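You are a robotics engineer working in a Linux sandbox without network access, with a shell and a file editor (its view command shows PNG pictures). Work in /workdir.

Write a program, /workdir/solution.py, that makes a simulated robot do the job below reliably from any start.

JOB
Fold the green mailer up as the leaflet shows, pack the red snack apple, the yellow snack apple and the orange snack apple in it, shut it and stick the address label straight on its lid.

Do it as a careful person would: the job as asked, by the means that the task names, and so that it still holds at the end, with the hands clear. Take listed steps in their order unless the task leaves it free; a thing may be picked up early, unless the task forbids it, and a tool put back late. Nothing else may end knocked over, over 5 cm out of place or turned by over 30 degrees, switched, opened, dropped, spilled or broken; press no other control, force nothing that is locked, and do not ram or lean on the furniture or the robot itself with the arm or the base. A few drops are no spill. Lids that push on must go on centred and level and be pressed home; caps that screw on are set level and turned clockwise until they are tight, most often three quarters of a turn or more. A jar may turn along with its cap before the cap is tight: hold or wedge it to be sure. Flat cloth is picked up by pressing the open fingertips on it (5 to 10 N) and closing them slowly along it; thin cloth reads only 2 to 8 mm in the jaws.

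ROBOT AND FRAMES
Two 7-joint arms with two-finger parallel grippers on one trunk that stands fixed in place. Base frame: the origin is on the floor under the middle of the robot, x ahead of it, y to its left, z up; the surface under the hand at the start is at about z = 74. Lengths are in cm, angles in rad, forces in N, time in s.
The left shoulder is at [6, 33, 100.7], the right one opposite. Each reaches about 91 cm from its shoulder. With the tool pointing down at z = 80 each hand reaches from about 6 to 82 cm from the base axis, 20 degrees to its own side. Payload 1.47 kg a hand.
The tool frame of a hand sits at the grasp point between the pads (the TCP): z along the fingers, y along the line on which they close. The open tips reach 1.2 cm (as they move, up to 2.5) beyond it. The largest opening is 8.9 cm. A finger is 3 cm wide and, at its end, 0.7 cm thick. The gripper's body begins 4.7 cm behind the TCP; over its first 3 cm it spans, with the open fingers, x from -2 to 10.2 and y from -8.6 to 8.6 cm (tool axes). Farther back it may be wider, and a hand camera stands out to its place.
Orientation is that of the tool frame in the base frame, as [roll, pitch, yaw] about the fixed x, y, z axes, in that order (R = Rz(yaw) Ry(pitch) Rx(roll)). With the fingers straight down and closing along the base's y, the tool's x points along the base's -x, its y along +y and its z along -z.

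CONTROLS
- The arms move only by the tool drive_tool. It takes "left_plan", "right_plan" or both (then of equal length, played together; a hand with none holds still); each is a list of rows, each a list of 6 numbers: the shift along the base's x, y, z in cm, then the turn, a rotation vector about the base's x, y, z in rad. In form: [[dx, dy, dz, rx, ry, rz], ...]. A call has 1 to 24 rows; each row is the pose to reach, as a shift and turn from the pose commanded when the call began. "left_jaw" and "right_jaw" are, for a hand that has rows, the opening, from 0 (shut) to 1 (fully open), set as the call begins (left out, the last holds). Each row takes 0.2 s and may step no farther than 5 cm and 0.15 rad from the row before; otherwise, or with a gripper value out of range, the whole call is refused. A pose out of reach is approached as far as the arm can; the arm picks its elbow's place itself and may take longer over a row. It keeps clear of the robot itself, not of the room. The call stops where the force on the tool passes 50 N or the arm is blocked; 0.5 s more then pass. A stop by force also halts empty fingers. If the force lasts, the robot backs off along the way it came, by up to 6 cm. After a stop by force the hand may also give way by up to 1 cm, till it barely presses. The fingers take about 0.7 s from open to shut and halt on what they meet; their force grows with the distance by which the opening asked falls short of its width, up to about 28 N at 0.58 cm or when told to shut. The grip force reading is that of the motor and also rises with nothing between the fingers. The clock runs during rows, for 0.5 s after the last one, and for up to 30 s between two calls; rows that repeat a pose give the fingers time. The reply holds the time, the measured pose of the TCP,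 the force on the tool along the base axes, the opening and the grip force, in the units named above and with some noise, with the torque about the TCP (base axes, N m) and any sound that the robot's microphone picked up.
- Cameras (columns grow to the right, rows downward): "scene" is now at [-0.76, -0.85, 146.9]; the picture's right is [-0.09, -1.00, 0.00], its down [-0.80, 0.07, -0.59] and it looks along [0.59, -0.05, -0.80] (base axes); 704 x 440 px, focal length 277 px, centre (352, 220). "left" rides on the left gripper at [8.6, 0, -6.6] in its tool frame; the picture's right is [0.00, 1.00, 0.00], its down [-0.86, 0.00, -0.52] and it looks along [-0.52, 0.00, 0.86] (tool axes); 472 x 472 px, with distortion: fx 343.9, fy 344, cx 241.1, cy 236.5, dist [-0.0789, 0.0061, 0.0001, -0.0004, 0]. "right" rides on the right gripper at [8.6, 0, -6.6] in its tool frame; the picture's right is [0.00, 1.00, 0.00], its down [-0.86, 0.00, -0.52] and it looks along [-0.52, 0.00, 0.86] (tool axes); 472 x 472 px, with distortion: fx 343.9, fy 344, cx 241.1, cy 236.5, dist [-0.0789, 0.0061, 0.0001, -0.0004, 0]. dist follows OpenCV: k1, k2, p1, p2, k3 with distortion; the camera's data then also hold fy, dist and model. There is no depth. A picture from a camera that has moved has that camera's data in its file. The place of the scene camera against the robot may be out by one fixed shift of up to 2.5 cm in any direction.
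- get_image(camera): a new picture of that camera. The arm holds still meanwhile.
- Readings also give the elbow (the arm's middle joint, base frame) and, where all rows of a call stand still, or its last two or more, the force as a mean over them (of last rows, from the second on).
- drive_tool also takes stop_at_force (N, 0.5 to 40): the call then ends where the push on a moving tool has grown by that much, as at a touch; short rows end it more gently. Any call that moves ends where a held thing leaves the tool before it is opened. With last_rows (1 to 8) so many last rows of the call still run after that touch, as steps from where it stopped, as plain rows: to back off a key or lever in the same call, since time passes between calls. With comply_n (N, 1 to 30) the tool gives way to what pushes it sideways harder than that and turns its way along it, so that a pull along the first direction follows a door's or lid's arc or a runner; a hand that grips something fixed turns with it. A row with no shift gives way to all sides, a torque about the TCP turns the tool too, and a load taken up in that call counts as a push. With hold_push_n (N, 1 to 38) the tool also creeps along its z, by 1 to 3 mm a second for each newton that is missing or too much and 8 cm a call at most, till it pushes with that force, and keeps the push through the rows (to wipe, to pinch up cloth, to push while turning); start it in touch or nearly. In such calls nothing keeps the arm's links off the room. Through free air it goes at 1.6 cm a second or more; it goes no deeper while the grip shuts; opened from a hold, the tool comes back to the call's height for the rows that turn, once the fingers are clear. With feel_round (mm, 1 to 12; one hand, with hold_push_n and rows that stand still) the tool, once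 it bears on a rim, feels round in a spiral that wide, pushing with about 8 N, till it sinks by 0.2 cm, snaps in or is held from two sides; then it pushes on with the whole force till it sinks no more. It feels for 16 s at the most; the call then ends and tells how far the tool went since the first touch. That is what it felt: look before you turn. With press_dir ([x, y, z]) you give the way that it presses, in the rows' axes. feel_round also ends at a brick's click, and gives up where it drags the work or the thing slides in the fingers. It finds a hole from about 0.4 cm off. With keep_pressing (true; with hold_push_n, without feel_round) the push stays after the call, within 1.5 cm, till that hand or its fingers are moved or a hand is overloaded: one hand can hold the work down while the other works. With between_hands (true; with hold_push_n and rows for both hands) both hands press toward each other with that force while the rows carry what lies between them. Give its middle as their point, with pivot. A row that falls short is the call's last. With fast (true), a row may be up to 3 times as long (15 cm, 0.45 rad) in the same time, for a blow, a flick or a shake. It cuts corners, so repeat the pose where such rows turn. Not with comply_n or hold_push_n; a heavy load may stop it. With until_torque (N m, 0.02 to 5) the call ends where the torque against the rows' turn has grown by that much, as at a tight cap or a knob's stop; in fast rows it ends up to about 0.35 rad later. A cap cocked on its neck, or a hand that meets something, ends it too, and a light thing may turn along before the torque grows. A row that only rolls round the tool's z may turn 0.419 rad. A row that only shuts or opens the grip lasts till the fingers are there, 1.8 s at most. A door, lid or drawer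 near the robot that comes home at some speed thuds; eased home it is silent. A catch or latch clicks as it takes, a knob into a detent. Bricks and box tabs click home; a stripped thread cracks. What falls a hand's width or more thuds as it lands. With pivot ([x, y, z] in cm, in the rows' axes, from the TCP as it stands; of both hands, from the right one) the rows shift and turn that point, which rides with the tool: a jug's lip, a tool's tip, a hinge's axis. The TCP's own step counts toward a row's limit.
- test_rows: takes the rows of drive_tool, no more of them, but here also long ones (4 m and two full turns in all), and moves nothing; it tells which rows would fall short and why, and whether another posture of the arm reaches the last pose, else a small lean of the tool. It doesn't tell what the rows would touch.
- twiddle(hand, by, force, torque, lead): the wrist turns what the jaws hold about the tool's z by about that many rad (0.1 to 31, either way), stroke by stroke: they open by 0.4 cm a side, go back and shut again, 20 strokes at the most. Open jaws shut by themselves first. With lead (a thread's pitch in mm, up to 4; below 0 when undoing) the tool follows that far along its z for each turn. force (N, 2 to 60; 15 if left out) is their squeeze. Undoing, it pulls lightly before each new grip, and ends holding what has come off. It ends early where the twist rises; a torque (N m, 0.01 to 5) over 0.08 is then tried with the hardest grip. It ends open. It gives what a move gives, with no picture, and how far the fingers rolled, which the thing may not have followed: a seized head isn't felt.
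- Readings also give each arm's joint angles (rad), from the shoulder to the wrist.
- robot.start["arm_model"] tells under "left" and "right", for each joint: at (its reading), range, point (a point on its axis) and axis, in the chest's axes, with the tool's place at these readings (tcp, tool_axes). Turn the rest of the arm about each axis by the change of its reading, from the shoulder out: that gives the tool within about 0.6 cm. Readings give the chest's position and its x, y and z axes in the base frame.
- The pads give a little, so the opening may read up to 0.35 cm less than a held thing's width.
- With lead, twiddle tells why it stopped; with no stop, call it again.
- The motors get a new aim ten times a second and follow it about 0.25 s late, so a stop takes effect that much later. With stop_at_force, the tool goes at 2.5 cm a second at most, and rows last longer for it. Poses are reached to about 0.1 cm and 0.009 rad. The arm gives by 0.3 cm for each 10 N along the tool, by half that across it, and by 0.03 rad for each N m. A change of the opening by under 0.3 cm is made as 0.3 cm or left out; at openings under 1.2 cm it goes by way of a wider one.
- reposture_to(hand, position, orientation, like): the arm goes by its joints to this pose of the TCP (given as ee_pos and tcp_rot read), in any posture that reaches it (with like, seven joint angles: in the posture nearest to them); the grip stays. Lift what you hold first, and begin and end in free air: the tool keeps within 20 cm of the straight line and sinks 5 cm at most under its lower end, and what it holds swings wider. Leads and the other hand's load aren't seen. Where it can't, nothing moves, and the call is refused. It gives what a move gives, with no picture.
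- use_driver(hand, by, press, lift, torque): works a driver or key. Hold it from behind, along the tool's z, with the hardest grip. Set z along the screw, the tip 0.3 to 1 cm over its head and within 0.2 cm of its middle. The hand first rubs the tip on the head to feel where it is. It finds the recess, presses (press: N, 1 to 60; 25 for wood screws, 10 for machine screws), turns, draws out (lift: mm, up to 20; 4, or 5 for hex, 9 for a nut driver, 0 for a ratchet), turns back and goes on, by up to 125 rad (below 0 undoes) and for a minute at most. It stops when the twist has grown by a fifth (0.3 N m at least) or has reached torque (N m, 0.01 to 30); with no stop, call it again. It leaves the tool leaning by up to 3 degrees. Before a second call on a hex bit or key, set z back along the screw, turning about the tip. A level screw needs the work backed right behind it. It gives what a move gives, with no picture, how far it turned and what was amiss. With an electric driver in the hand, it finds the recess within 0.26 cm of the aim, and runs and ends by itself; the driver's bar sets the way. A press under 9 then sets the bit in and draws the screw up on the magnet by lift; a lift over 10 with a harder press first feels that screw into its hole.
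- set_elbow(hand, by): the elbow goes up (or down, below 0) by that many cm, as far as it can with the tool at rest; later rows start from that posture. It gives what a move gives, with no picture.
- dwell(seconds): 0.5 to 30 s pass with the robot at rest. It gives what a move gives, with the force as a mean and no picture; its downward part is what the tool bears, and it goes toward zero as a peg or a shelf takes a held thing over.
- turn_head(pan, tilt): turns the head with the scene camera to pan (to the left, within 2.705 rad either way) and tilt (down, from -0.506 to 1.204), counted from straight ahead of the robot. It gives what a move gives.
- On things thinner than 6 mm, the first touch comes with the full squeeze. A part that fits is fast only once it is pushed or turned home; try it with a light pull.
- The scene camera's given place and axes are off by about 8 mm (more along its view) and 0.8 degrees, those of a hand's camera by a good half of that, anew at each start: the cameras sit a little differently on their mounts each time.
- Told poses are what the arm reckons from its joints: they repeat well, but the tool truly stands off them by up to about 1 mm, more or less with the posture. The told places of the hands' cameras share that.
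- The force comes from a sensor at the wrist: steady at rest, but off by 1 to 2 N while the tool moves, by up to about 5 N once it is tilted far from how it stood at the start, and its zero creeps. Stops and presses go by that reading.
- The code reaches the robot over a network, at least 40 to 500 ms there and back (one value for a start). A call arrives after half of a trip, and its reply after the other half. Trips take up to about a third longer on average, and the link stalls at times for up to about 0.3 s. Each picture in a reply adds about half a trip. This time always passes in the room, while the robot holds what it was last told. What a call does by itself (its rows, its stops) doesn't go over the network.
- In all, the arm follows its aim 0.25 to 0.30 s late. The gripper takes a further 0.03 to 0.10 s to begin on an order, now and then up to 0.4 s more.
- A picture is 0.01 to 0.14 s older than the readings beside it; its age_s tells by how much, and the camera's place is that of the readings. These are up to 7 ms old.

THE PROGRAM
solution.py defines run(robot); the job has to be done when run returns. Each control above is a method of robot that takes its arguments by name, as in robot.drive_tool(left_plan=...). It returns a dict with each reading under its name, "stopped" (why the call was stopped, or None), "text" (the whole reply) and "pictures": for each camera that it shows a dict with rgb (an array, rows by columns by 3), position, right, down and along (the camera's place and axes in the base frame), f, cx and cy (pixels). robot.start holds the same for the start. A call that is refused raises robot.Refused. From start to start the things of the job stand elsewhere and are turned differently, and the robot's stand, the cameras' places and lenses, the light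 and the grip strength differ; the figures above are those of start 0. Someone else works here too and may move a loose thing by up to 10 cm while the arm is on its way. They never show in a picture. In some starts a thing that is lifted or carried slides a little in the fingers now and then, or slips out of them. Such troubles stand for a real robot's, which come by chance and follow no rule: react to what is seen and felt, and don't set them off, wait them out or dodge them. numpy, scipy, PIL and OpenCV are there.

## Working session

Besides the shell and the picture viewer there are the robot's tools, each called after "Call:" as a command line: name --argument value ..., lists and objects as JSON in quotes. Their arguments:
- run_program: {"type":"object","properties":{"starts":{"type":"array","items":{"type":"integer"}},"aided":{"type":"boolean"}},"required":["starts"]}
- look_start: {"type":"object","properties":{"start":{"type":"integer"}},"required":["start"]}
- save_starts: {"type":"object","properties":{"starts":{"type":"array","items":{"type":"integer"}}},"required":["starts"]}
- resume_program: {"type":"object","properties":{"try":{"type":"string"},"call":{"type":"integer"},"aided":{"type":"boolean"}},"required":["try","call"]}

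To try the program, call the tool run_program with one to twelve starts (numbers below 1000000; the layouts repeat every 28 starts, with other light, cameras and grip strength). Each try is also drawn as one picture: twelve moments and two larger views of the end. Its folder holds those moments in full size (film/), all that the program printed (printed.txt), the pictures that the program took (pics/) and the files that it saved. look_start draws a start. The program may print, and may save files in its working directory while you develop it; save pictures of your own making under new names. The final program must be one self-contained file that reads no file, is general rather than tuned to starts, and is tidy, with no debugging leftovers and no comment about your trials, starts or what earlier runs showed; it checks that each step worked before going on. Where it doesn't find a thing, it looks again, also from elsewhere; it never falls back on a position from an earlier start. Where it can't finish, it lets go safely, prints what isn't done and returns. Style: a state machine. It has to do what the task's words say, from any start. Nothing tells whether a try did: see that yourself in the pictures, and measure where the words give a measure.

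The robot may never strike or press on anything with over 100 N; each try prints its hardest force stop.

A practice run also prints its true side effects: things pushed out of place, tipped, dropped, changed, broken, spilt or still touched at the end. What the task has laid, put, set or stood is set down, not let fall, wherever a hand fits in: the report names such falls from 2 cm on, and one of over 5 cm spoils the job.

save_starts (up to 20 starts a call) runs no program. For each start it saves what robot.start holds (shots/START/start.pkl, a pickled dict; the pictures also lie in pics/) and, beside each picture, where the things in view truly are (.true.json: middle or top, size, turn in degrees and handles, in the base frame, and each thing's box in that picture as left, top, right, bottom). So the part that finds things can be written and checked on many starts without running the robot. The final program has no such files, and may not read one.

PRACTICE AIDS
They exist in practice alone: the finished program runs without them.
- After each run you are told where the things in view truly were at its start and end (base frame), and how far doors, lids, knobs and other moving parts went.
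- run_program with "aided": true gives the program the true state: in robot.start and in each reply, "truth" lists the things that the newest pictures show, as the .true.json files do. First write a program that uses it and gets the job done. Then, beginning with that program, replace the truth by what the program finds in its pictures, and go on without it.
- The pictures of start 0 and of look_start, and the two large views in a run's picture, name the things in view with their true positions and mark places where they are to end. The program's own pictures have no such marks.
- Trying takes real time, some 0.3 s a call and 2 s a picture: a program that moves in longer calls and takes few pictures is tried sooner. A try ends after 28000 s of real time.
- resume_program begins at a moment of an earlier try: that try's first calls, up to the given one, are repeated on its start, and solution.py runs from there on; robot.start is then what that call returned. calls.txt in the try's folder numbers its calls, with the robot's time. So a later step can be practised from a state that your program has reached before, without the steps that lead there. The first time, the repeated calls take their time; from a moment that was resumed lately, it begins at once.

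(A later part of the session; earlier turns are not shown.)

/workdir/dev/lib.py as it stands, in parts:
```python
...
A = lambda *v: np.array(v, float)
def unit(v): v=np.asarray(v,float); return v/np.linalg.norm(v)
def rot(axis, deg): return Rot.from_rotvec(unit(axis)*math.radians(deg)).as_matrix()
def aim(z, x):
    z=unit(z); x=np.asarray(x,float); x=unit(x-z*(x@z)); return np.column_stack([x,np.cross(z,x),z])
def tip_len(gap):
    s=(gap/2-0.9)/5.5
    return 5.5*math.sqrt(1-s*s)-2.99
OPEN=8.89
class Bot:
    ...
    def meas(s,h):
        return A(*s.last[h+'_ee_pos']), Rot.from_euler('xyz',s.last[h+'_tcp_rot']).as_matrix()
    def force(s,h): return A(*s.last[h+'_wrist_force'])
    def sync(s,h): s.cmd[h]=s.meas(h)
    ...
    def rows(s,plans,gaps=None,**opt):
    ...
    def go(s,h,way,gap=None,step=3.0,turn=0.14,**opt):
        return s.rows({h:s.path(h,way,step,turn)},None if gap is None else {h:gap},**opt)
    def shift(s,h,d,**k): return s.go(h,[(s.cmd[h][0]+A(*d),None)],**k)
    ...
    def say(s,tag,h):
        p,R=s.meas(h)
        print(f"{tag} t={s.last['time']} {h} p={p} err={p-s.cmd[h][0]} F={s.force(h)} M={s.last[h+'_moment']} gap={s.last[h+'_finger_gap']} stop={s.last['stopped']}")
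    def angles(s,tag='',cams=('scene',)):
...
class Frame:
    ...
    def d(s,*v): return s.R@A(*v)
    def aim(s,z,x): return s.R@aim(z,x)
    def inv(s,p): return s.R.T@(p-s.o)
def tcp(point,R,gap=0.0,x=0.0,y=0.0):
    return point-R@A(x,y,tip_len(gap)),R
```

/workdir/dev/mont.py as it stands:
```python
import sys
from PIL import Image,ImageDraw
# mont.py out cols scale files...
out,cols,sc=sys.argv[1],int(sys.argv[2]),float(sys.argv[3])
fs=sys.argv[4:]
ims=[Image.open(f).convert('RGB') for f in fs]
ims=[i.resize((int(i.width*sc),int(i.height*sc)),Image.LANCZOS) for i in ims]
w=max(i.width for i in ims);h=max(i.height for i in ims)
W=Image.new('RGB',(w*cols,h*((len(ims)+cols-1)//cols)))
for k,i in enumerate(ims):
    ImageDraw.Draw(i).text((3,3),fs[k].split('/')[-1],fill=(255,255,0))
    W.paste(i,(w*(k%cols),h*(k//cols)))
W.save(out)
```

Call:
run_program --starts '[7]' --aided true

```text
start 7: the program ran to its end; ended at 23 s after 11 calls; force stops 0; side effects: apple mailer is still touched; picture: runs/004_start7/film.png
truly, at the start (base frame, cm): green mailer middle [48.4, 3.6, 74.1], turned -105.0 degrees; snack apple middle [48.2, -34.5, 76.5], turned -3.0 degrees; green mailer inside top [48.8, 3.5, 74.3], turned -105.0 degrees; snack apple middle [62.7, -37.9, 76.6], turned -105.0 degrees; snack apple middle [61.9, -20.2, 76.6], turned -143.0 degrees; address label middle [60.8, 35.2, 81.5], turned -94.0 degrees; green mailer front wall middle [39.4, 6.0, 74.1], turned to 0.0 degrees (shut 90.0, open 0.0); green mailer left front ear middle [42.8, 18.2, 74.1], turned to -0.0 degrees (shut 90.0, open 0.0); green mailer left outer wall middle [52.0, 16.9, 74.1], turned to -0.0 degrees (shut 90.0, open 0.0); green mailer back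 wall middle [57.4, 1.1, 74.1], turned to -0.0 degrees (shut 90.0, open 0.0); green mailer left wall top middle [53.0, 20.5, 74.1], turned to 0.0 degrees (shut 90.0, open 0.0); green mailer left back ear middle [60.6, 13.3, 74.1], turned to 0.0 degrees (shut 90.0, open 0.0); green mailer right inner wall middle [42.8, -17.0, 74.1], turned to 0.0 degrees (shut 90.0, open 0.0); green mailer right front ear middle [36.2, -6.2, 74.1], turned to -0.0 degrees (shut 90.0, open 0.0); green mailer left inner wall middle [54.0, 24.1, 74.1], turned to 0.0 degrees (shut 90.0, open 0.0); green mailer right outer wall middle [44.8, -9.7, 74.1], turned to -0.0 degrees (shut 90.0, open 0.0)
truly, at the end (base frame, cm): green mailer middle [48.5, 3.5, 74.1], turned -105.0 degrees; snack apple middle [48.2, -34.5, 76.5], turned -3.0 degrees; green mailer inside top [48.9, 3.4, 74.3], turned -105.0 degrees; snack apple middle [62.7, -37.9, 76.6], turned -105.0 degrees; snack apple middle [61.9, -20.2, 76.6], turned -143.0 degrees; address label middle [60.8, 35.2, 81.5], turned -94.0 degrees; green mailer front wall middle [39.5, 6.0, 74.2], turned to 0.0 degrees (shut 90.0, open 0.0); green mailer right front ear middle [36.3, -6.2, 74.2], turned to -0.0 degrees (shut 90.0, open 0.0); green mailer left outer wall middle [52.2, 16.8, 74.1], turned to 0.0 degrees (shut 90.0, open 0.0); green mailer left back ear middle [60.7, 13.3, 74.1], turned to 0.0 degrees (shut 90.0, open 0.0); green mailer back wall middle [57.5, 1.1, 74.1], turned to 0.0 degrees (shut 90.0, open 0.0); green mailer left wall top middle [53.2, 20.5, 74.2], turned to -0.0 degrees (shut 90.0, open 0.0); green mailer right outer wall middle [44.9, -9.8, 74.2], turned to 0.0 degrees (shut 90.0, open 0.0); green mailer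 left front ear middle [43.0, 18.2, 74.2], turned to 0.0 degrees (shut 90.0, open 0.0); green mailer left inner wall middle [54.1, 24.1, 74.2], turned to -0.0 degrees (shut 90.0, open 0.0); green mailer left lid wing middle [69.5, 10.0, 74.2], turned to 0.0 degrees (shut 90.0, open 0.0)
truly, parts that move: green mailer front wall turns from 90 (shut) to 0 (open) degrees: 0 at the start, 0 to 0 on the way, 0 at the end; green mailer left front ear turns from 90 (shut) to 0 (open) degrees: -0 at the start, -0 to -0 on the way, 0 at the end; green mailer left outer wall turns from 90 (shut) to 0 (open) degrees: -0 at the start, -0 to -0 on the way, 0 at the end; green mailer back wall turns from 90 (shut) to 0 (open) degrees: -0 at the start, -0 to -0 on the way, 0 at the end; green mailer left wall top turns from 90 (shut) to 0 (open) degrees: 0 at the start, 0 to 0 on the way, -0 at the end; green mailer left back ear turns from 90 (shut) to 0 (open) degrees: 0 at the start, 0 to 0 on the way, 0 at the end; green mailer right inner wall turns from 90 (shut) to 0 (open) degrees: 0 at the start, 0 to 0 on the way, 0 at the end; green mailer right front ear turns from 90 (shut) to 0 (open) degrees: -0 at the start, -0 to -0 on the way, -0 at the end
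over t=6.5 left p=[52.16 10.02 77.59] err=[-0.04 -0.03 -0.02] F=[-0.1 -0.2  0.1] M=[0.03, -0.01, 0.01] gap=0.0 stop=None
press t=9.3 left p=[52.3  10.   76.53] err=[0. 0. 0.] F=[-3.8  0.6 11.8] M=[-0.01, 0.06, -0.02] gap=0.0 stop=None
 0.08, 0.1]
right_moment: [0.0, 0.01, 0.0]
right_finger_gap: 8.88
right_gripper_force: 0.0
right_joint angles: [1.316, -0.696, -0.752, 2.178, -0.456, 1.517, -2.426]
right_elbow: [5.5, -49.31, 125.6]
left joints allow a turn about the tool's z of: [3.665, -3.84]
chest position: [-0.03, -0.01, 100.7]
chest axes: [[1.0, 0.0, 0.0003], [0.0, 1.0, 0.0], [-0.0003, 0.0, 1.0]]
head pan, tilt: [0.08, 0.906]
[2.173, 0.923, -1.644, 2.119, 0.97, 1.302, 1.95]
over t=16.9 right p=[38.08  0.13 76.23] err=[-0.03 -0.02  0.01] F=[0.  0.2 0. ] M=[-0.03, 0.0, 0.0] gap=8.88 stop=None
touch t=21.2 right p=[38.1   0.16 75.52] err=[0. 0. 0.] F=[-0.3  0.   0.4] M=[0.0, -0.03, 0.0] gap=8.88 stop=stopped in row 14 (right hand): the force on the tool changed by as much as was asked; the commanded pose now lies on the row's line, as far along as the tool got
ight_elbow: [-0.7, -7.39, 114.41]
right joints allow a turn about the tool's z of: [1.222, -6.283]
chest position: [-0.02, -0.01, 100.7]
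chest axes: [[1.0, 0.0, 0.0003], [0.0, 1.0, 0.0], [-0.0003, 0.0, 1.0]]
head pan, tilt: [0.08, 0.906]
stopped in row 14 (right hand): the force on the tool changed by as much as was asked; the commanded pose now lies on the row's line, as far along as the tool got
same t=22.2 right p=[38.1   0.17 75.52] err=[0.   0.01 0.  ] F=[0.  0.1 0. ] M=[-0.02, 0.0, 0.0] gap=8.88 stop=None
real 37.91860485076904
ANG 0 {'M': ([48.5, 3.5, 74.1], -105.0, 0)}
```

```bash
cd /workdir; d=$(ls -d runs/* | tail -1); cat $d/printed.txt | cut -c1-600; python3 dev/mont.py dev/m.png 3 1 $(ls $d/pics/*.png | grep -v 000_)
```

```text
over t=6.5 left p=[52.16 10.02 77.59] err=[-0.04 -0.03 -0.02] F=[-0.1 -0.2  0.1] M=[0.03, -0.01, 0.01] gap=0.0 stop=None
press t=9.3 left p=[52.3  10.   76.53] err=[0. 0. 0.] F=[-3.8  0.6 11.8] M=[-0.01, 0.06, -0.02] gap=0.0 stop=None
 0.08, 0.1]
right_moment: [0.0, 0.01, 0.0]
right_finger_gap: 8.88
right_gripper_force: 0.0
right_joint angles: [1.316, -0.696, -0.752, 2.178, -0.456, 1.517, -2.426]
right_elbow: [5.5, -49.31, 125.6]
left joints allow a turn about the tool's z of: [3.665, -3.84]
chest position: [-0.03, -0.01, 100.7]
chest axes: [[1.0, 0.0, 0.0003], [0.0, 1.0, 0.0], [-0.0003, 0.0, 1.0]]
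head pan, tilt: [0.08, 0.906]
[2.173, 0.923, -1.644, 2.119, 0.97, 1.302, 1.95]
over t=16.9 right p=[38.08  0.13 76.23] err=[-0.03 -0.02  0.01] F=[0.  0.2 0. ] M=[-0.03, 0.0, 0.0] gap=8.88 stop=None
touch t=21.2 right p=[38.1   0.16 75.52] err=[0. 0. 0.] F=[-0.3  0.   0.4] M=[0.0, -0.03, 0.0] gap=8.88 stop=stopped in row 14 (right hand): the force on the tool changed by as much as was asked; the commanded pose now lies on the row's line, as far along as the tool got
ight_elbow: [-0.7, -7.39, 114.41]
right joints allow a turn about the tool's z of: [1.222, -6.283]
chest position: [-0.02, -0.01, 100.7]
chest axes: [[1.0, 0.0, 0.0003], [0.0, 1.0, 0.0], [-0.0003, 0.0, 1.0]]
head pan, tilt: [0.08, 0.906]
stopped in row 14 (right hand): the force on the tool changed by as much as was asked; the commanded pose now lies on the row's line, as far along as the tool got
same t=22.2 right p=[38.1   0.17 75.52] err=[0.   0.01 0.  ] F=[0.  0.1 0. ] M=[-0.02, 0.0, 0.0] gap=8.88 stop=None
real 37.91860485076904
ANG 0 {'M': ([48.5, 3.5, 74.1], -105.0, 0)}
```

View /workdir/dev/m.png

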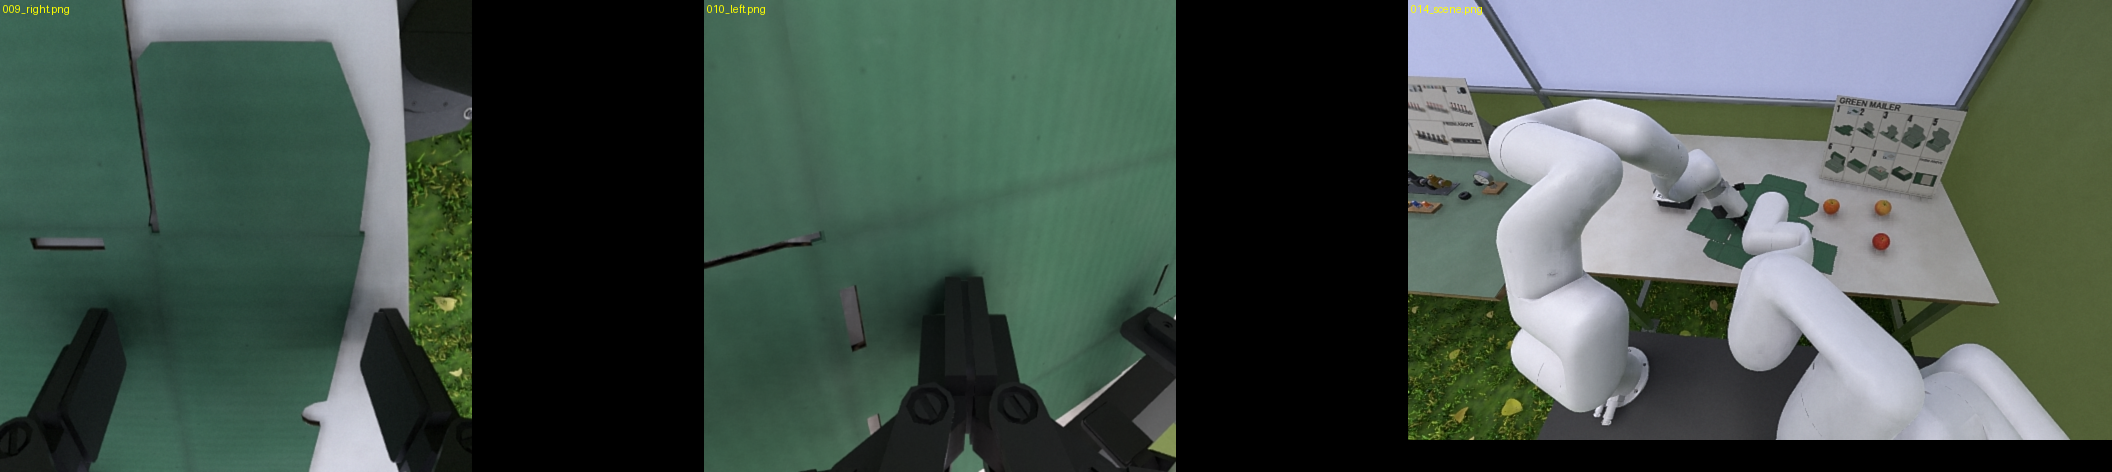

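```bash
cd /workdir; cat runs/004_start7/calls.txt | tail -4; cat > dev/e2.py <<'E'
def run(robot):
    b=Bot(robot)
    F=Frame(48.5,3.5,-105)
    R=F.R@rot([1,0,0],5)@aim([0,0,-1],[1,0,0])
    sy=-1 if (R[:,1]@F.d(0,1,0))>0 else 1
    P=lambda y,z,R=R,g=OPEN:tcp(F.p(5,y,z),R,g,y=sy*g/2)
    def where(tag,g=OPEN):
        p,R=b.meas('right'); print(tag,'pad',F.inv(p+R@A(0,sy*g/2,tip_len(g))),'F',F.R.T@b.force('right'),'FL',F.R.T@b.force('left'),b.last['stopped'] and b.last['stopped'][:30])
    b.go('right',[P(-13.4,1.0),P(-13.4,0.4)])
    b.shift('right',[0,0,-0.8],step=0.06,stop_at_force=2); where('table')
    b.shift('right',[0,0,0.03])
    b.shift('right',F.d(0,1.2,0),step=0.06,stop_at_force=2); where('edge')
    p,_=b.cmd['right']
    b.rows({'right':[(p,R)]*4+[(p+A(0,0,0.2*k),R) for k in range(1,13)]},hold_push_n=4,press_dir=list(F.d(0,1,0))); where('lift')
    b.angles('lift',('right',))
    for th in (40,60,80):
        t=math.radians(th)
        b.go('right',[P(-5.9-6.8*math.cos(t),0.13+6.8*math.sin(t)-0.4)],step=0.4); where(th)
        b.angles(th,('right',))
    for y in (-6.0,-5.0,-4.0):
        b.go('right',[P(y,5.5)],step=0.4); where(y)
        b.angles(y,('right',))
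    b.go('right',[P(-8,5.5)],step=0.6); where('back')
    b.angles('back',('right',))
    b.go('right',[P(-12,5.5),P(-12,10)],step=0.6); where('back')
    b.angles('back',('right',))
    robot.dwell(seconds=8)
    b.angles('later',('right',))
E
cat dev/lib.py dev/e2.py > solution.py
cat > dev/last.sh <<'E'
#!/bin/bash
# last.sh [cols scale] : montage of the last run's own pictures
cd /workdir; d=$(ls -d runs/* | tail -1); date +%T; echo $d
python3 dev/mont.py dev/m.png ${1:-4} ${2:-0.8} $(ls $d/pics/*.png | grep -v 000_ | tail -${3:-12})
E
chmod +x dev/last.sh
```

```text
8 17.5 s get_image
9 21.2 s drive_tool
10 22.2 s drive_tool
11 22.4 s get_image
```

Call:
resume_program --try "runs/004_start7" --call 10 --aided true

```text
start 7: the program ran to its end; ended at 62 s after 24 calls; force stops 0; side effects: apple mailer is still touched; picture: runs/005_start7/film.png
truly, at the start (base frame, cm): green mailer middle [48.4, 3.6, 74.1], turned -105.0 degrees; snack apple middle [48.2, -34.5, 76.5], turned -3.0 degrees; green mailer inside top [48.8, 3.5, 74.3], turned -105.0 degrees; snack apple middle [62.7, -37.9, 76.6], turned -105.0 degrees; snack apple middle [61.9, -20.2, 76.6], turned -143.0 degrees; address label middle [60.8, 35.2, 81.5], turned -94.0 degrees; green mailer front wall middle [39.4, 6.0, 74.1], turned to 0.0 degrees (shut 90.0, open 0.0); green mailer left front ear middle [42.8, 18.2, 74.1], turned to -0.0 degrees (shut 90.0, open 0.0); green mailer left outer wall middle [52.0, 16.9, 74.1], turned to -0.0 degrees (shut 90.0, open 0.0); green mailer back wall middle [57.4, 1.1, 74.1], turned to -0.0 degrees (shut 90.0, open 0.0); green mailer left wall top middle [53.0, 20.5, 74.1], turned to 0.0 degrees (shut 90.0, open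 0.0); green mailer left back ear middle [60.6, 13.3, 74.1], turned to 0.0 degrees (shut 90.0, open 0.0); green mailer right inner wall middle [42.8, -17.0, 74.1], turned to 0.0 degrees (shut 90.0, open 0.0); green mailer right front ear middle [36.2, -6.2, 74.1], turned to -0.0 degrees (shut 90.0, open 0.0); green mailer left inner wall middle [54.0, 24.1, 74.1], turned to 0.0 degrees (shut 90.0, open 0.0); green mailer right outer wall middle [44.8, -9.7, 74.1], turned to -0.0 degrees (shut 90.0, open 0.0)
truly, at the end (base frame, cm): green mailer middle [48.7, 3.5, 74.1], turned -105.0 degrees; snack apple middle [48.2, -34.5, 76.5], turned -3.0 degrees; green mailer inside top [49.1, 3.4, 74.3], turned -105.0 degrees; snack apple middle [62.7, -37.9, 76.6], turned -105.0 degrees; snack apple middle [61.9, -20.2, 76.6], turned -143.0 degrees; address label middle [60.8, 35.2, 81.5], turned -94.0 degrees; green mailer left outer wall middle [52.2, 16.8, 74.1], turned to 0.0 degrees (shut 90.0, open 0.0); green mailer left back ear middle [60.9, 13.4, 74.2], turned to 0.0 degrees (shut 90.0, open 0.0); green mailer back wall middle [57.8, 1.1, 74.1], turned to 0.0 degrees (shut 90.0, open 0.0); green mailer left wall top middle [53.2, 20.5, 74.2], turned to -0.0 degrees (shut 90.0, open 0.0); green mailer front wall middle [39.7, 5.9, 74.2], turned to 0.6 degrees (shut 90.0, open 0.0); green mailer left front ear middle [43.0, 18.0, 74.2], turned to 0.0 degrees (shut 90.0, open 0.0); green mailer right front ear middle [36.6, -6.4, 74.2], turned to -0.0 degrees (shut 90.0, open 0.0); green mailer left inner wall middle [54.2, 24.1, 74.2], turned to -0.0 degrees (shut 90.0, open 0.0); green mailer right outer wall middle [45.2, -9.9, 74.1], turned to 0.0 degrees (shut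 90.0, open 0.0); green mailer left lid wing middle [69.7, 10.1, 74.2], turned to 0.0 degrees (shut 90.0, open 0.0)
truly, parts that move: green mailer front wall turns from 90 (shut) to 0 (open) degrees: 0 at the start, 0 to 0.6 on the way, 0.6 at the end; green mailer left front ear turns from 90 (shut) to 0 (open) degrees: -0 at the start, -0 to -0 on the way, 0 at the end; green mailer left outer wall turns from 90 (shut) to 0 (open) degrees: -0 at the start, -0 to -0 on the way, 0 at the end; green mailer back wall turns from 90 (shut) to 0 (open) degrees: -0 at the start, -0 to -0 on the way, 0 at the end; green mailer left wall top turns from 90 (shut) to 0 (open) degrees: 0 at the start, 0 to 0 on the way, -0 at the end; green mailer left back ear turns from 90 (shut) to 0 (open) degrees: 0 at the start, 0 to 0 on the way, 0 at the end; green mailer right inner wall turns from 90 (shut) to 0 (open) degrees: 0 at the start, 0 to 0 on the way, 0 at the end; green mailer right front ear turns from 90 (shut) to 0 (open) degrees: -0 at the start, -0 to -0 on the way, -0 at the end
table pad [  5.07 -13.45   0.05] F [-0.24 -0.27  1.  ] FL [ 0.39 -3.   11.6 ] stopped in row 9 (right hand):
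edge pad [  5.07 -12.92   0.11] F [-0.07 -0.12  0.2 ] FL [ 0.07 -2.57 12.4 ] stopped in row 11 (right hand)
lift pad [  4.99 -11.4    2.47] F [-0.22  0.04  0.  ] FL [-0.03 -1.04 12.  ] None
ANG lift {'M': ([48.7, 3.5, 74.1], -105.0, 0), 'front wall': 0.6}
40 pad [  5.06 -11.13   4.08] F [-0.07 -0.12  0.  ] FL [-0.21 -0.78 11.6 ] None
ANG 40 {'M': ([48.7, 3.5, 74.1], -105.0, 0), 'front wall': 0.6}
60 pad [ 5.05 -9.3   5.61] F [-0.07 -0.12  0.  ] FL [-0.15 -0.97 11.7 ] None
ANG 60 {'M': ([48.7, 3.5, 74.1], -105.0, 0), 'front wall': 0.6}
80 pad [ 5.03 -7.07  6.45] F [-0.09 -0.44  0.3 ] FL [ 0.03 -0.51 11.4 ] None
ANG 80 {'M': ([48.7, 3.5, 74.1], -105.0, 0), 'front wall': 0.6}
-6.0 pad [ 5.03 -6.01  5.49] F [-0.12 -0.34  0.  ] FL [-0.01 -0.73 11.6 ] None
ANG -6.0 {'M': ([48.7, 3.5, 74.1], -105.0, 0), 'front wall': 0.6}
-5.0 pad [ 5.01 -5.    5.51] F [-0.26 -0.17  0.1 ] FL [-0.08 -0.85 11.9 ] None
ANG -5.0 {'M': ([48.7, 3.5, 74.1], -105.0, 0), 'front wall': 0.6}
-4.0 pad [ 5.05 -4.05  5.5 ] F [ 0.05 -0.19  0.1 ] FL [-0.08 -0.85 11.7 ] None
ANG -4.0 {'M': ([48.7, 3.5, 74.1], -105.0, 0), 'front wall': 0.6}
back pad [ 5.03 -8.02  5.48] F [-0.1  -0.03  0.  ] FL [-0.13 -0.66 11.6 ] None
ANG back {'M': ([48.7, 3.5, 74.1], -105.0, 0), 'front wall': 0.6}
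back pad [  5.03 -12.     9.99] F [ 0.05 -0.19 -0.2 ] FL [ 0.03 -0.51 11.5 ] None
ANG back {'M': ([48.7, 3.5, 74.1], -105.0, 0), 'front wall': 0.6}
ANG later {'M': ([48.7, 3.5, 74.1], -105.0, 0), 'front wall': 0.6}
```

```bash
cd /workdir; dev/last.sh 5 0.7
```

```text
07:27:18
runs/005_start7
```

View /workdir/dev/m.png

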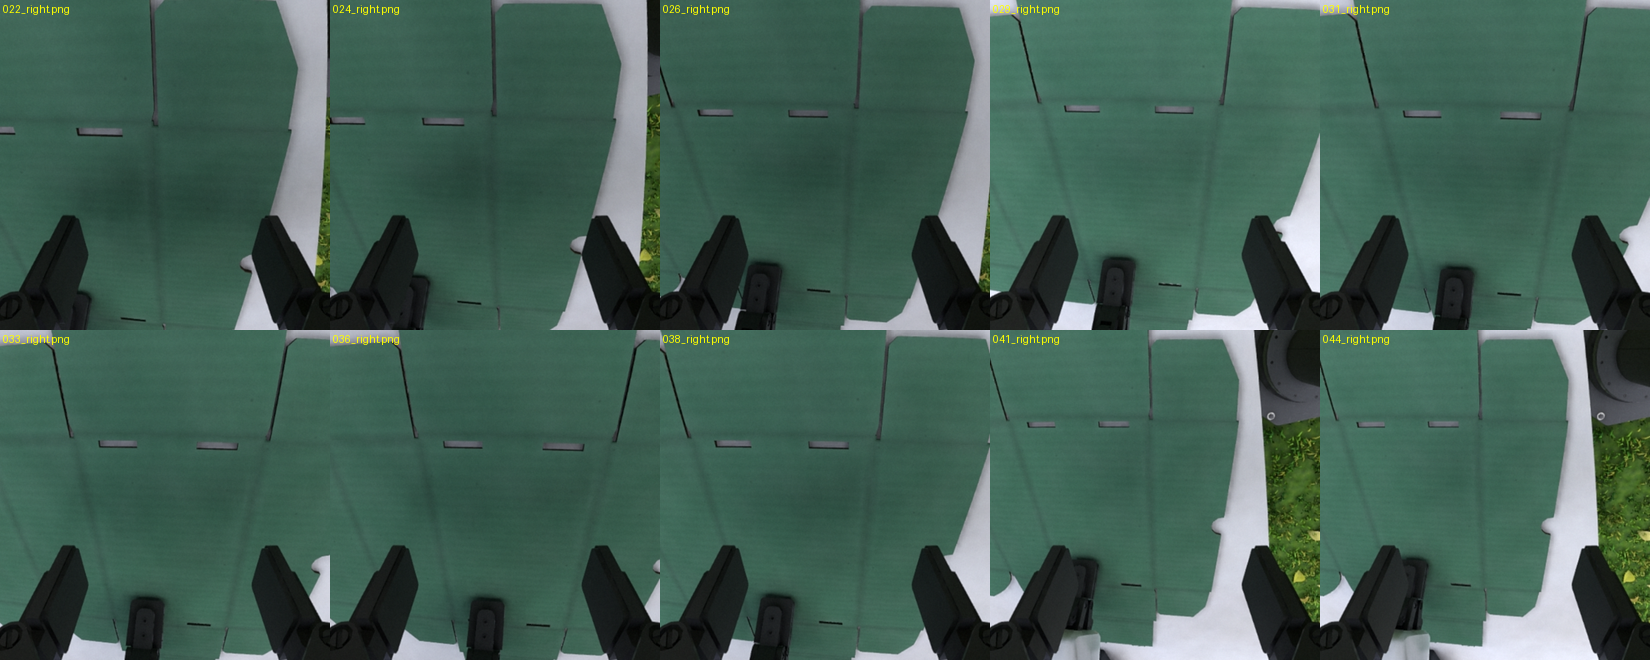

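```bash
cd /workdir; cat > dev/e3.py <<'E'
def run(robot):
    b=Bot(robot)
    F=Frame(48.5,3.5,-105)
    b.go('right',[(F.p(14,-12,12),None)])
    b.shift('left',[0,0,1.0])
    RL=F.aim([0.6,0,-0.8],[0,1,0])
    b.go('left',[tcp(F.p(1,2,1.5),RL),tcp(F.p(3,3.5,0.9),RL)])
    b.rows({'left':[b.cmd['left']]*10},hold_push_n=25,press_dir=[0,0,-1],keep_pressing=True); b.say('press','left')
    R=F.R@rot([1,0,0],1)@aim([0,0,-1],[1,0,0])
    sy=-1 if (R[:,1]@F.d(0,1,0))>0 else 1
    G=4.0
    P=lambda y,z,R=R,g=G:tcp(F.p(5,y,z),R,g,y=sy*g/2)
    def where(tag,g=G):
        p,R=b.meas('right'); print(tag,'pad',F.inv(p+R@A(0,sy*g/2,tip_len(g))),'F',F.R.T@b.force('right'),b.last['stopped'] and b.last['stopped'][:30])
    R=F.R@rot([1,0,0],6)@aim([0,0,-1],[1,0,0])
    b.go('right',[P(-13.4,4.0,R),P(-13.4,0.4,R)],gap=G)
    b.shift('right',[0,0,-0.8],step=0.06,stop_at_force=2); where('table')
    b.shift('right',[0,0,0.01])
    b.shift('right',F.d(0,1.2,0),step=0.06,stop_at_force=2); where('edge')
    for k in range(3):
        b.shift('right',F.d(0,0.05,0)); where('in')
    z=0
    for dz in (0.05,0.05,0.1,0.1,0.2,0.2,0.3,0.3,0.3,0.4,0.4,0.4):
        dy=math.sqrt(6.9**2-z*z)-math.sqrt(6.9**2-(z+dz)**2); z+=dz
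        b.shift('right',F.d(0,dy,dz)); where(round(z,2))
    b.angles('lift',('right',))
E
cat dev/lib.py dev/e3.py > solution.py
```

```text
(no output)
```

Call:
resume_program --try "runs/004_start7" --call 10 --aided true

```text
start 7: the program ran to its end; ended at 53 s after 24 calls; force stops 0; side effects: apple mailer is still touched; picture: runs/006_start7/film.png
truly, at the start (base frame, cm): green mailer middle [48.4, 3.6, 74.1], turned -105.0 degrees; snack apple middle [48.2, -34.5, 76.5], turned -3.0 degrees; green mailer inside top [48.8, 3.5, 74.3], turned -105.0 degrees; snack apple middle [62.7, -37.9, 76.6], turned -105.0 degrees; snack apple middle [61.9, -20.2, 76.6], turned -143.0 degrees; address label middle [60.8, 35.2, 81.5], turned -94.0 degrees; green mailer front wall middle [39.4, 6.0, 74.1], turned to 0.0 degrees (shut 90.0, open 0.0); green mailer left front ear middle [42.8, 18.2, 74.1], turned to -0.0 degrees (shut 90.0, open 0.0); green mailer left outer wall middle [52.0, 16.9, 74.1], turned to -0.0 degrees (shut 90.0, open 0.0); green mailer back wall middle [57.4, 1.1, 74.1], turned to -0.0 degrees (shut 90.0, open 0.0); green mailer left wall top middle [53.0, 20.5, 74.1], turned to 0.0 degrees (shut 90.0, open 0.0); green mailer left back ear middle [60.6, 13.3, 74.1], turned to 0.0 degrees (shut 90.0, open 0.0); green mailer right inner wall middle [42.8, -17.0, 74.1], turned to 0.0 degrees (shut 90.0, open 0.0); green mailer right front ear middle [36.2, -6.2, 74.1], turned to -0.0 degrees (shut 90.0, open 0.0); green mailer left inner wall middle [54.0, 24.1, 74.1], turned to 0.0 degrees (shut 90.0, open 0.0); green mailer right outer wall middle [44.8, -9.7, 74.1], turned to -0.0 degrees (shut 90.0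, open 0.0)
truly, at the end (base frame, cm): green mailer middle [48.8, 2.7, 74.1], turned -105.0 degrees; snack apple middle [48.2, -34.5, 76.5], turned -3.0 degrees; green mailer inside top [49.2, 2.6, 74.3], turned -105.0 degrees; snack apple middle [62.7, -37.9, 76.6], turned -105.0 degrees; snack apple middle [61.9, -20.2, 76.6], turned -143.0 degrees; address label middle [60.8, 35.2, 81.5], turned -94.0 degrees; green mailer back wall middle [57.8, 0.3, 74.1], turned to 0.0 degrees (shut 90.0, open 0.0); green mailer front wall middle [39.8, 5.2, 74.2], turned to 0.0 degrees (shut 90.0, open 0.0); green mailer right front ear middle [36.6, -7.0, 74.2], turned to 0.0 degrees (shut 90.0, open 0.0); green mailer right back ear middle [54.4, -11.9, 74.2], turned to 0.0 degrees (shut 90.0, open 0.0); green mailer right outer wall middle [45.2, -10.6, 74.1], turned to 0.0 degrees (shut 90.0, open 0.0); green mailer left back ear middle [61.0, 12.5, 74.2], turned to 0.0 degrees (shut 90.0, open 0.0); green mailer left outer wall middle [52.4, 16.1, 74.2], turned to 0.0 degrees (shut 90.0, open 0.0); green mailer lid middle [66.7, -2.1, 74.2], turned to -0.0 degrees (shut 90.0, open 0.0); green mailer right wall top middle [44.2, -14.2, 74.2], turned to -0.0 degrees (shut 90.0, open 0.0); green mailer left front ear middle [43.2, 17.4, 74.2], turned to 0.0 degrees (shut 90.0, open 0.0)
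truly, parts that move: green mailer front wall turns from 90 (shut) to 0 (open) degrees: 0 at the start, 0 to 0 on the way, 0 at the end; green mailer left front ear turns from 90 (shut) to 0 (open) degrees: -0 at the start, -0 to -0 on the way, 0 at the end; green mailer left outer wall turns from 90 (shut) to 0 (open) degrees: -0 at the start, -0 to 0.1 on the way, 0 at the end; green mailer back wall turns from 90 (shut) to 0 (open) degrees: -0 at the start, -0 to -0 on the way, 0 at the end; green mailer left wall top turns from 90 (shut) to 0 (open) degrees: 0 at the start, 0 to 0 on the way, -0 at the end; green mailer left back ear turns from 90 (shut) to 0 (open) degrees: 0 at the start, 0 to 0 on the way, 0 at the end; green mailer right inner wall turns from 90 (shut) to 0 (open) degrees: 0 at the start, 0 to 0 on the way, -0 at the end; green mailer right front ear turns from 90 (shut) to 0 (open) degrees: -0 at the start, -0 to -0 on the way, 0 at the end
press t=29.3 left p=[51.55  1.14 76.39] err=[0. 0. 0.] F=[-8.   5.3 26.3] M=[0.15, 0.17, 0.0] gap=0.0 stop=None
table pad [  5.03 -13.45   0.06] F [ 0.64 -0.45  1.8 ] stopped in row 9 (right hand):
edge pad [  5.   -12.8    0.05] F [ 0.06 -0.61  1.1 ] stopped in row 13 (right hand)
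in pad [  5.   -12.8    0.05] F [-0.26 -0.59  1.2 ] None
in pad [  4.98 -12.75   0.06] F [-0.1  -0.03  0.1 ] None
in pad [  5.03 -12.62   0.09] F [-0.19 -0.05  0.1 ] None
0.05 pad [  5.02 -12.63   0.09] F [-0.02 -0.32  0.1 ] None
0.1 pad [  5.02 -12.63   0.09] F [-0.29 -0.08  0.1 ] None
0.2 pad [  5.04 -12.66   0.24] F [ 0.03 -0.1   0.1 ] None
0.3 pad [  5.02 -12.67   0.36] F [-0.22  0.04  0.  ] None
0.5 pad [  4.98 -12.6    0.61] F [ 0.03 -0.1   0.  ] None
0.7 pad [  5.01 -12.63   0.72] F [-0.1  -0.03  0.  ] None
1.0 pad [  4.98 -12.58   1.07] F [0.17 0.15 0.  ] None
1.3 pad [  5.03 -12.48   1.37] F [-0.19 -0.05 -0.2 ] None
1.6 pad [  4.99 -12.42   1.58] F [-0.07 -0.12 -0.2 ] None
2.0 pad [  5.02 -12.31   2.  ] F [ 0.42 -0.41  0.3 ] None
2.4 pad [  4.98 -12.19   2.51] F [ 0.03 -0.1  -0.1 ] None
2.8 pad [  5.03 -12.08   2.84] F [-0.16 -0.56  0.  ] None
ANG lift {'M': ([48.8, 2.7, 74.1], -105.0, 0)}
```

```bash
cd /workdir; cat > dev/e3.py <<'E'
def run(robot):
    b=Bot(robot)
    F=Frame(48.5,3.5,-105)
    b.go('right',[(F.p(14,-12,12),None)])
    b.shift('left',[0,0,2.0]); b.say('up','left'); b.sync('left')
    RL=F.aim([0.6,0,-0.8],[0,1,0])
    b.go('left',[tcp(F.p(3,3.5,2),RL),tcp(F.p(3,3.5,1.0),RL)],step=1.5); b.say('over','left')
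    b.rows({'left':[b.cmd['left']]*10},hold_push_n=25,press_dir=[0,0,-1],keep_pressing=True); b.say('press','left')
    d=b.angles('x',('right',)); F=Frame(d['M'][0][0],d['M'][0][1],-105)
    R=F.R@rot([1,0,0],5)@aim([0,0,-1],[1,0,0])
    sy=-1 if (R[:,1]@F.d(0,1,0))>0 else 1
    G=4.0
    P=lambda y,z,R=R,g=G:tcp(F.p(4,y,z),R,g,y=sy*g/2)
    def where(tag,g=G):
        p,R=b.meas('right'); print(tag,'pad',F.inv(p+R@A(0,sy*g/2,tip_len(g))),'F',F.R.T@b.force('right'),b.last['stopped'] and b.last['stopped'][:30])
    b.go('right',[P(-13.4,4.0,R),P(-13.4,0.4,R)],gap=G)
    b.shift('right',[0,0,-0.8],step=0.06,stop_at_force=2); where('table')
    b.rows({'right':[b.cmd['right']]*12},hold_push_n=8,press_dir=list(F.d(0,1,0))); where('edge')
    z=0
    for dz in (0.2,0.2,0.3,0.3,0.4,0.4,0.4,0.4):
        p,_=b.cmd['right']; z+=dz
        b.rows({'right':[(p+A(0,0,dz*k/3),R) for k in (1,2,3)]},hold_push_n=8,press_dir=list(F.d(0,1,0))); where(round(z,2))
        if abs(b.force('right')@F.d(0,1,0))<1: break
    b.angles('lift',('right',))
E
cat dev/lib.py dev/e3.py > solution.py
```

```text
(no output)
```

Call:
resume_program --try "runs/004_start7" --call 10 --aided true

```text
start 7: the program ran to its end; ended at 50 s after 17 calls; force stops 0; side effects: apple mailer is still touched; picture: runs/007_start7/film.png
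truly, at the start (base frame, cm): green mailer middle [48.4, 3.6, 74.1], turned -105.0 degrees; snack apple middle [48.2, -34.5, 76.5], turned -3.0 degrees; green mailer inside top [48.8, 3.5, 74.3], turned -105.0 degrees; snack apple middle [62.7, -37.9, 76.6], turned -105.0 degrees; snack apple middle [61.9, -20.2, 76.6], turned -143.0 degrees; address label middle [60.8, 35.2, 81.5], turned -94.0 degrees; green mailer front wall middle [39.4, 6.0, 74.1], turned to 0.0 degrees (shut 90.0, open 0.0); green mailer left front ear middle [42.8, 18.2, 74.1], turned to -0.0 degrees (shut 90.0, open 0.0); green mailer left outer wall middle [52.0, 16.9, 74.1], turned to -0.0 degrees (shut 90.0, open 0.0); green mailer back wall middle [57.4, 1.1, 74.1], turned to -0.0 degrees (shut 90.0, open 0.0); green mailer left wall top middle [53.0, 20.5, 74.1], turned to 0.0 degrees (shut 90.0, open 0.0); green mailer left back ear middle [60.6, 13.3, 74.1], turned to 0.0 degrees (shut 90.0, open 0.0); green mailer right inner wall middle [42.8, -17.0, 74.1], turned to 0.0 degrees (shut 90.0, open 0.0); green mailer right front ear middle [36.2, -6.2, 74.1], turned to -0.0 degrees (shut 90.0, open 0.0); green mailer left inner wall middle [54.0, 24.1, 74.1], turned to 0.0 degrees (shut 90.0, open 0.0); green mailer right outer wall middle [44.8, -9.7, 74.1], turned to -0.0 degrees (shut 90.0, open 0.0)
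truly, at the end (base frame, cm): green mailer middle [49.1, 3.3, 74.1], turned -105.0 degrees; snack apple middle [48.2, -34.5, 76.5], turned -3.0 degrees; green mailer inside top [49.5, 3.2, 74.3], turned -105.0 degrees; snack apple middle [62.7, -37.9, 76.6], turned -105.0 degrees; snack apple middle [61.9, -20.2, 76.6], turned -143.0 degrees; address label middle [60.8, 35.2, 81.5], turned -94.0 degrees; green mailer back wall middle [58.2, 0.8, 74.1], turned to 0.0 degrees (shut 90.0, open 0.0); green mailer front wall middle [40.1, 5.8, 74.2], turned to -0.0 degrees (shut 90.0, open 0.0); green mailer right front ear middle [36.9, -6.5, 74.2], turned to 0.0 degrees (shut 90.0, open 0.0); green mailer right back ear middle [54.7, -11.3, 74.2], turned to 0.1 degrees (shut 90.0, open 0.0); green mailer right outer wall middle [45.5, -10.0, 74.2], turned to 0.1 degrees (shut 90.0, open 0.0); green mailer lid middle [67.0, -1.6, 74.2], turned to -0.0 degrees (shut 90.0, open 0.0); green mailer left back ear middle [61.3, 13.1, 74.2], turned to 0.0 degrees (shut 90.0, open 0.0); green mailer left outer wall middle [52.7, 16.6, 74.2], turned to 0.1 degrees (shut 90.0, open 0.0); green mailer right wall top middle [44.5, -13.7, 74.2], turned to -0.0 degrees (shut 90.0, open 0.0); green mailer left front ear middle [43.5, 17.9, 74.2], turned to 0.0 degrees (shut 90.0, open 0.0)
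truly, parts that move: green mailer front wall turns from 90 (shut) to 0 (open) degrees: 0 at the start, 0 to 15.6 on the way, -0 at the end; green mailer left front ear turns from 90 (shut) to 0 (open) degrees: -0 at the start, -0 to -0 on the way, 0 at the end; green mailer left outer wall turns from 90 (shut) to 0 (open) degrees: -0 at the start, -0 to 0.1 on the way, 0.1 at the end; green mailer back wall turns from 90 (shut) to 0 (open) degrees: -0 at the start, -0 to -0 on the way, 0 at the end; green mailer left wall top turns from 90 (shut) to 0 (open) degrees: 0 at the start, 0 to 0 on the way, -0 at the end; green mailer left back ear turns from 90 (shut) to 0 (open) degrees: 0 at the start, 0 to 0 on the way, 0 at the end; green mailer right inner wall turns from 90 (shut) to 0 (open) degrees: 0 at the start, 0 to 0 on the way, -0 at the end; green mailer right front ear turns from 90 (shut) to 0 (open) degrees: -0 at the start, -0 to -0 on the way, 0 at the end
up t=24.9 left p=[52.2  10.1  77.84] err=[-0.14  0.1  -0.7 ] F=[ 0.3  0.  -0.4] M=[-0.03, 0.06, -0.02] gap=0.0 stop=None
over t=27.3 left p=[51.43  1.07 76.98] err=[-0.05 -0.04  0.03] F=[-0.6 -1.3 -0.1] M=[0.15, -0.06, 0.03] gap=0.0 stop=None
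press t=30.1 left p=[51.68  0.98 76.39] err=[0. 0. 0.] F=[-8.3  5.  24.9] M=[0.02, 0.21, -0.01] gap=0.0 stop=None
ANG x {'M': ([48.7, 3.4, 74.1], -105.0, 0)}
table pad [  4.01 -13.44   0.04] F [0.58 0.16 1.3 ] stopped in row 8 (right hand):
edge pad [  4.01 -12.49   0.03] F [ 1.5  -8.29  2.9 ] None
0.2 pad [  4.04 -12.51   0.09] F [ 1.18 -7.86 -0.4 ] None
0.4 pad [  4.01 -12.49   0.21] F [ 1.1  -7.99 -0.4 ] None
0.7 pad [  4.01 -12.46   0.57] F [-0.08 -6.65 -0.9 ] None
1.0 pad [  4.05 -12.42   0.88] F [ 1.81 -6.76 -0.9 ] None
1.4 pad [  4.04 -12.36   1.18] F [ 1.44 -6.55 -1.6 ] None
1.8 pad [  4.05 -12.28   1.57] F [ 0.76 -6.32 -2.4 ] None
2.2 pad [  4.03 -12.18   1.96] F [ 0.95 -6.27 -2.  ] None
2.6 pad [  4.   -11.09   2.6 ] F [-0.17 -0.15 -0.1 ] None
ANG lift {'M': ([49.1, 3.3, 74.1], -105.0, 0), 'right back ear': 0.1, 'right outer wall': 0.1, 'left outer wall': 0.1}
```

```bash
cd /workdir; cat runs/007_start7/calls.txt | sed -n 11,20p | tr '\n' ';'; cat > dev/e4.py <<'E'
def run(robot):
    b=Bot(robot)
    F=Frame(48.7,3.4,-105)
    R=b.cmd['right'][1]
    sy=-1 if (R[:,1]@F.d(0,1,0))>0 else 1
    G=4.0
    P=lambda y,z,R=R,g=G:tcp(F.p(4,y,z),R,g,y=sy*g/2)
    def where(tag,g=G):
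        p,R=b.meas('right'); print(tag,'pad',F.inv(p+R@A(0,sy*g/2,tip_len(g))),'F',F.R.T@b.force('right'),b.last['stopped'] and b.last['stopped'][:30])
    arc=lambda th,r=6.9:F.d(0,-r*math.cos(math.radians(th)),r*math.sin(math.radians(th)))
    b.rows({'right':[b.cmd['right']]*8},hold_push_n=10,press_dir=list(F.d(0,1,0))); where('edge')
    for t0,t1 in ((0,20),(20,45)):
        p,_=b.cmd['right']
        b.rows({'right':[(p+arc(t)-arc(t0),R) for t in np.linspace(t0,t1,8)[1:]]},hold_push_n=10,press_dir=list(-unit(arc(t0*0.7+t1*0.3)))); where(t1)
    b.angles('lift',('right',))
    b.shift('right',F.d(0,-3,0),step=0.6); where('rel'); b.sync('right')
    d=b.angles('rel',('right',)); F=Frame(d['M'][0][0],d['M'][0][1],-105)
    if d.get('front wall',0)<10: return
    R=F.R@rot([1,0,0],30)@aim([0,0,-1],[1,0,0])
    b.go('right',[P(-14,4,R),P(-14,1,R)],gap=OPEN); G=OPEN
    P=lambda y,z,R=R,g=G:tcp(F.p(4,y,z),R,g,y=sy*g/2)
    b.go('right',[P(-14,1)])
    def Q(th,r=5.5):
        t=math.radians(th); return P(-5.9-r*math.cos(t)-0.13*math.sin(t),0.13+r*math.sin(t)-0.13*math.cos(t))
    prev=20
    for th in (60,90,110):
        b.go('right',[Q(t) for t in range(prev,th+1,10)],step=1); where(th,G)
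        b.angles(th,('right',))
        b.go('right',[Q(t) for t in range(th,th-41,-10)],step=1); prev=th-40
        b.angles('back',('right',))
    robot.dwell(seconds=10)
    b.angles('later',('right',))
E
cat dev/lib.py dev/e4.py > solution.py
```

```text
11 23.9 s drive_tool;12 24.9 s drive_tool;13 27.3 s drive_tool;14 30.1 s drive_tool;15 30.4 s get_image;16 32.5 s drive_tool;17 34.9 s drive_tool;18 38.0 s drive_tool;19 39.5 s drive_tool;20 40.8 s drive_tool;
```

Call:
resume_program --try "runs/007_start7" --call 17 --aided true

```text
start 7: the program ran to its end; ended at 43 s after 6 calls; force stops 1, the hardest at 50 N; side effects: apple mailer is still touched; picture: runs/008_start7/film.png
truly, at the start (base frame, cm): green mailer middle [48.4, 3.6, 74.1], turned -105.0 degrees; snack apple middle [48.2, -34.5, 76.5], turned -3.0 degrees; green mailer inside top [48.8, 3.5, 74.3], turned -105.0 degrees; snack apple middle [62.7, -37.9, 76.6], turned -105.0 degrees; snack apple middle [61.9, -20.2, 76.6], turned -143.0 degrees; address label middle [60.8, 35.2, 81.5], turned -94.0 degrees; green mailer front wall middle [39.4, 6.0, 74.1], turned to 0.0 degrees (shut 90.0, open 0.0); green mailer left front ear middle [42.8, 18.2, 74.1], turned to -0.0 degrees (shut 90.0, open 0.0); green mailer left outer wall middle [52.0, 16.9, 74.1], turned to -0.0 degrees (shut 90.0, open 0.0); green mailer back wall middle [57.4, 1.1, 74.1], turned to -0.0 degrees (shut 90.0, open 0.0); green mailer left wall top middle [53.0, 20.5, 74.1], turned to 0.0 degrees (shut 90.0, open 0.0); green mailer left back ear middle [60.6, 13.3, 74.1], turned to 0.0 degrees (shut 90.0, open 0.0); green mailer right inner wall middle [42.8, -17.0, 74.1], turned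 to 0.0 degrees (shut 90.0, open 0.0); green mailer right front ear middle [36.2, -6.2, 74.1], turned to -0.0 degrees (shut 90.0, open 0.0); green mailer left inner wall middle [54.0, 24.1, 74.1], turned to 0.0 degrees (shut 90.0, open 0.0); green mailer right outer wall middle [44.8, -9.7, 74.1], turned to -0.0 degrees (shut 90.0, open 0.0)
truly, at the end (base frame, cm): green mailer middle [49.5, 3.3, 74.1], turned -105.0 degrees; snack apple middle [48.2, -34.5, 76.5], turned -3.0 degrees; green mailer inside top [49.9, 3.2, 74.3], turned -105.0 degrees; snack apple middle [62.7, -37.9, 76.6], turned -105.0 degrees; snack apple middle [61.9, -20.2, 76.6], turned -143.0 degrees; address label middle [60.8, 35.2, 81.5], turned -94.0 degrees; green mailer back wall middle [58.6, 0.8, 74.2], turned to 0.0 degrees (shut 90.0, open 0.0); green mailer front wall middle [40.6, 5.7, 74.6], turned to 6.8 degrees (shut 90.0, open 0.0); green mailer right front ear middle [37.4, -6.5, 74.5], turned to 0.0 degrees (shut 90.0, open 0.0); green mailer right back ear middle [55.2, -11.3, 74.2], turned to 0.0 degrees (shut 90.0, open 0.0); green mailer right outer wall middle [46.0, -10.1, 74.2], turned to 0.2 degrees (shut 90.0, open 0.0); green mailer lid middle [67.5, -1.5, 74.2], turned to -0.0 degrees (shut 90.0, open 0.0); green mailer left back ear middle [61.7, 13.1, 74.2], turned to 0.0 degrees (shut 90.0, open 0.0); green mailer left outer wall middle [53.1, 16.6, 74.2], turned to 0.0 degrees (shut 90.0, open 0.0); green mailer right wall top middle [45.0, -13.7, 74.2], turned to -0.0 degrees (shut 90.0, open 0.0); green mailer left front ear middle [43.9, 17.9, 74.5], turned to 0.0 degrees (shut 90.0, open 0.0)
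truly, parts that move: green mailer front wall turns from 90 (shut) to 0 (open) degrees: 0 at the start, 0 to 17.4 on the way, 6.8 at the end; green mailer left front ear turns from 90 (shut) to 0 (open) degrees: -0 at the start, -0 to -0 on the way, 0 at the end; green mailer left outer wall turns from 90 (shut) to 0 (open) degrees: -0 at the start, -0 to 0.1 on the way, 0 at the end; green mailer back wall turns from 90 (shut) to 0 (open) degrees: -0 at the start, -0 to -0 on the way, 0 at the end; green mailer left wall top turns from 90 (shut) to 0 (open) degrees: 0 at the start, 0 to 0 on the way, -0 at the end; green mailer left back ear turns from 90 (shut) to 0 (open) degrees: 0 at the start, 0 to 0 on the way, 0 at the end; green mailer right inner wall turns from 90 (shut) to 0 (open) degrees: 0 at the start, 0 to 0 on the way, -0 at the end; green mailer right front ear turns from 90 (shut) to 0 (open) degrees: -0 at the start, -0 to -0 on the way, 0 at the end
edge pad [  4.   -12.53   0.05] F [ 0.7  -8.41  2.8 ] None
20 pad [  4.06 -11.92   2.1 ] F [ 1.25 -9.29 -1.3 ] None
STOP stopped in row 4 (left hand): the force on the tool passed its limit at 50 N (the readings are from after the stop); the commanded pose is now the measured one
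45 pad [  4.04 -11.43   2.81] F [-0.01  0.41  0.1 ] stopped in row 4 (left hand): 
ANG lift {'M': ([49.5, 3.3, 74.1], -105.0, 0), 'front wall': 6.8, 'right outer wall': 0.2, 'left outer wall': 0.1, 'right lid wing': 0.2}
rel pad [  4.03 -14.49   2.82] F [-0.41 -0.01  0.  ] None
ANG rel {'M': ([49.5, 3.3, 74.1], -105.0, 0), 'front wall': 6.8, 'right outer wall': 0.2, 'right lid wing': 0.2}
```

```bash
cd /workdir; ls runs/008_start7/film; python3 -c "
from PIL import Image; print(Image.open('runs/008_start7/film.png').size, Image.open('runs/008_start7/film/'+sorted(__import__('os').listdir('runs/008_start7/film'))[0]).size)"
```

```text
00_21s.png
01_21s.png
02_27s.png
03_27s.png
04_27s.png
05_32s.png
06_32s.png
07_39s.png
08_39s.png
09_39s.png
10_43s.png
11_43s.png
(1280, 1000) (640, 400)
```

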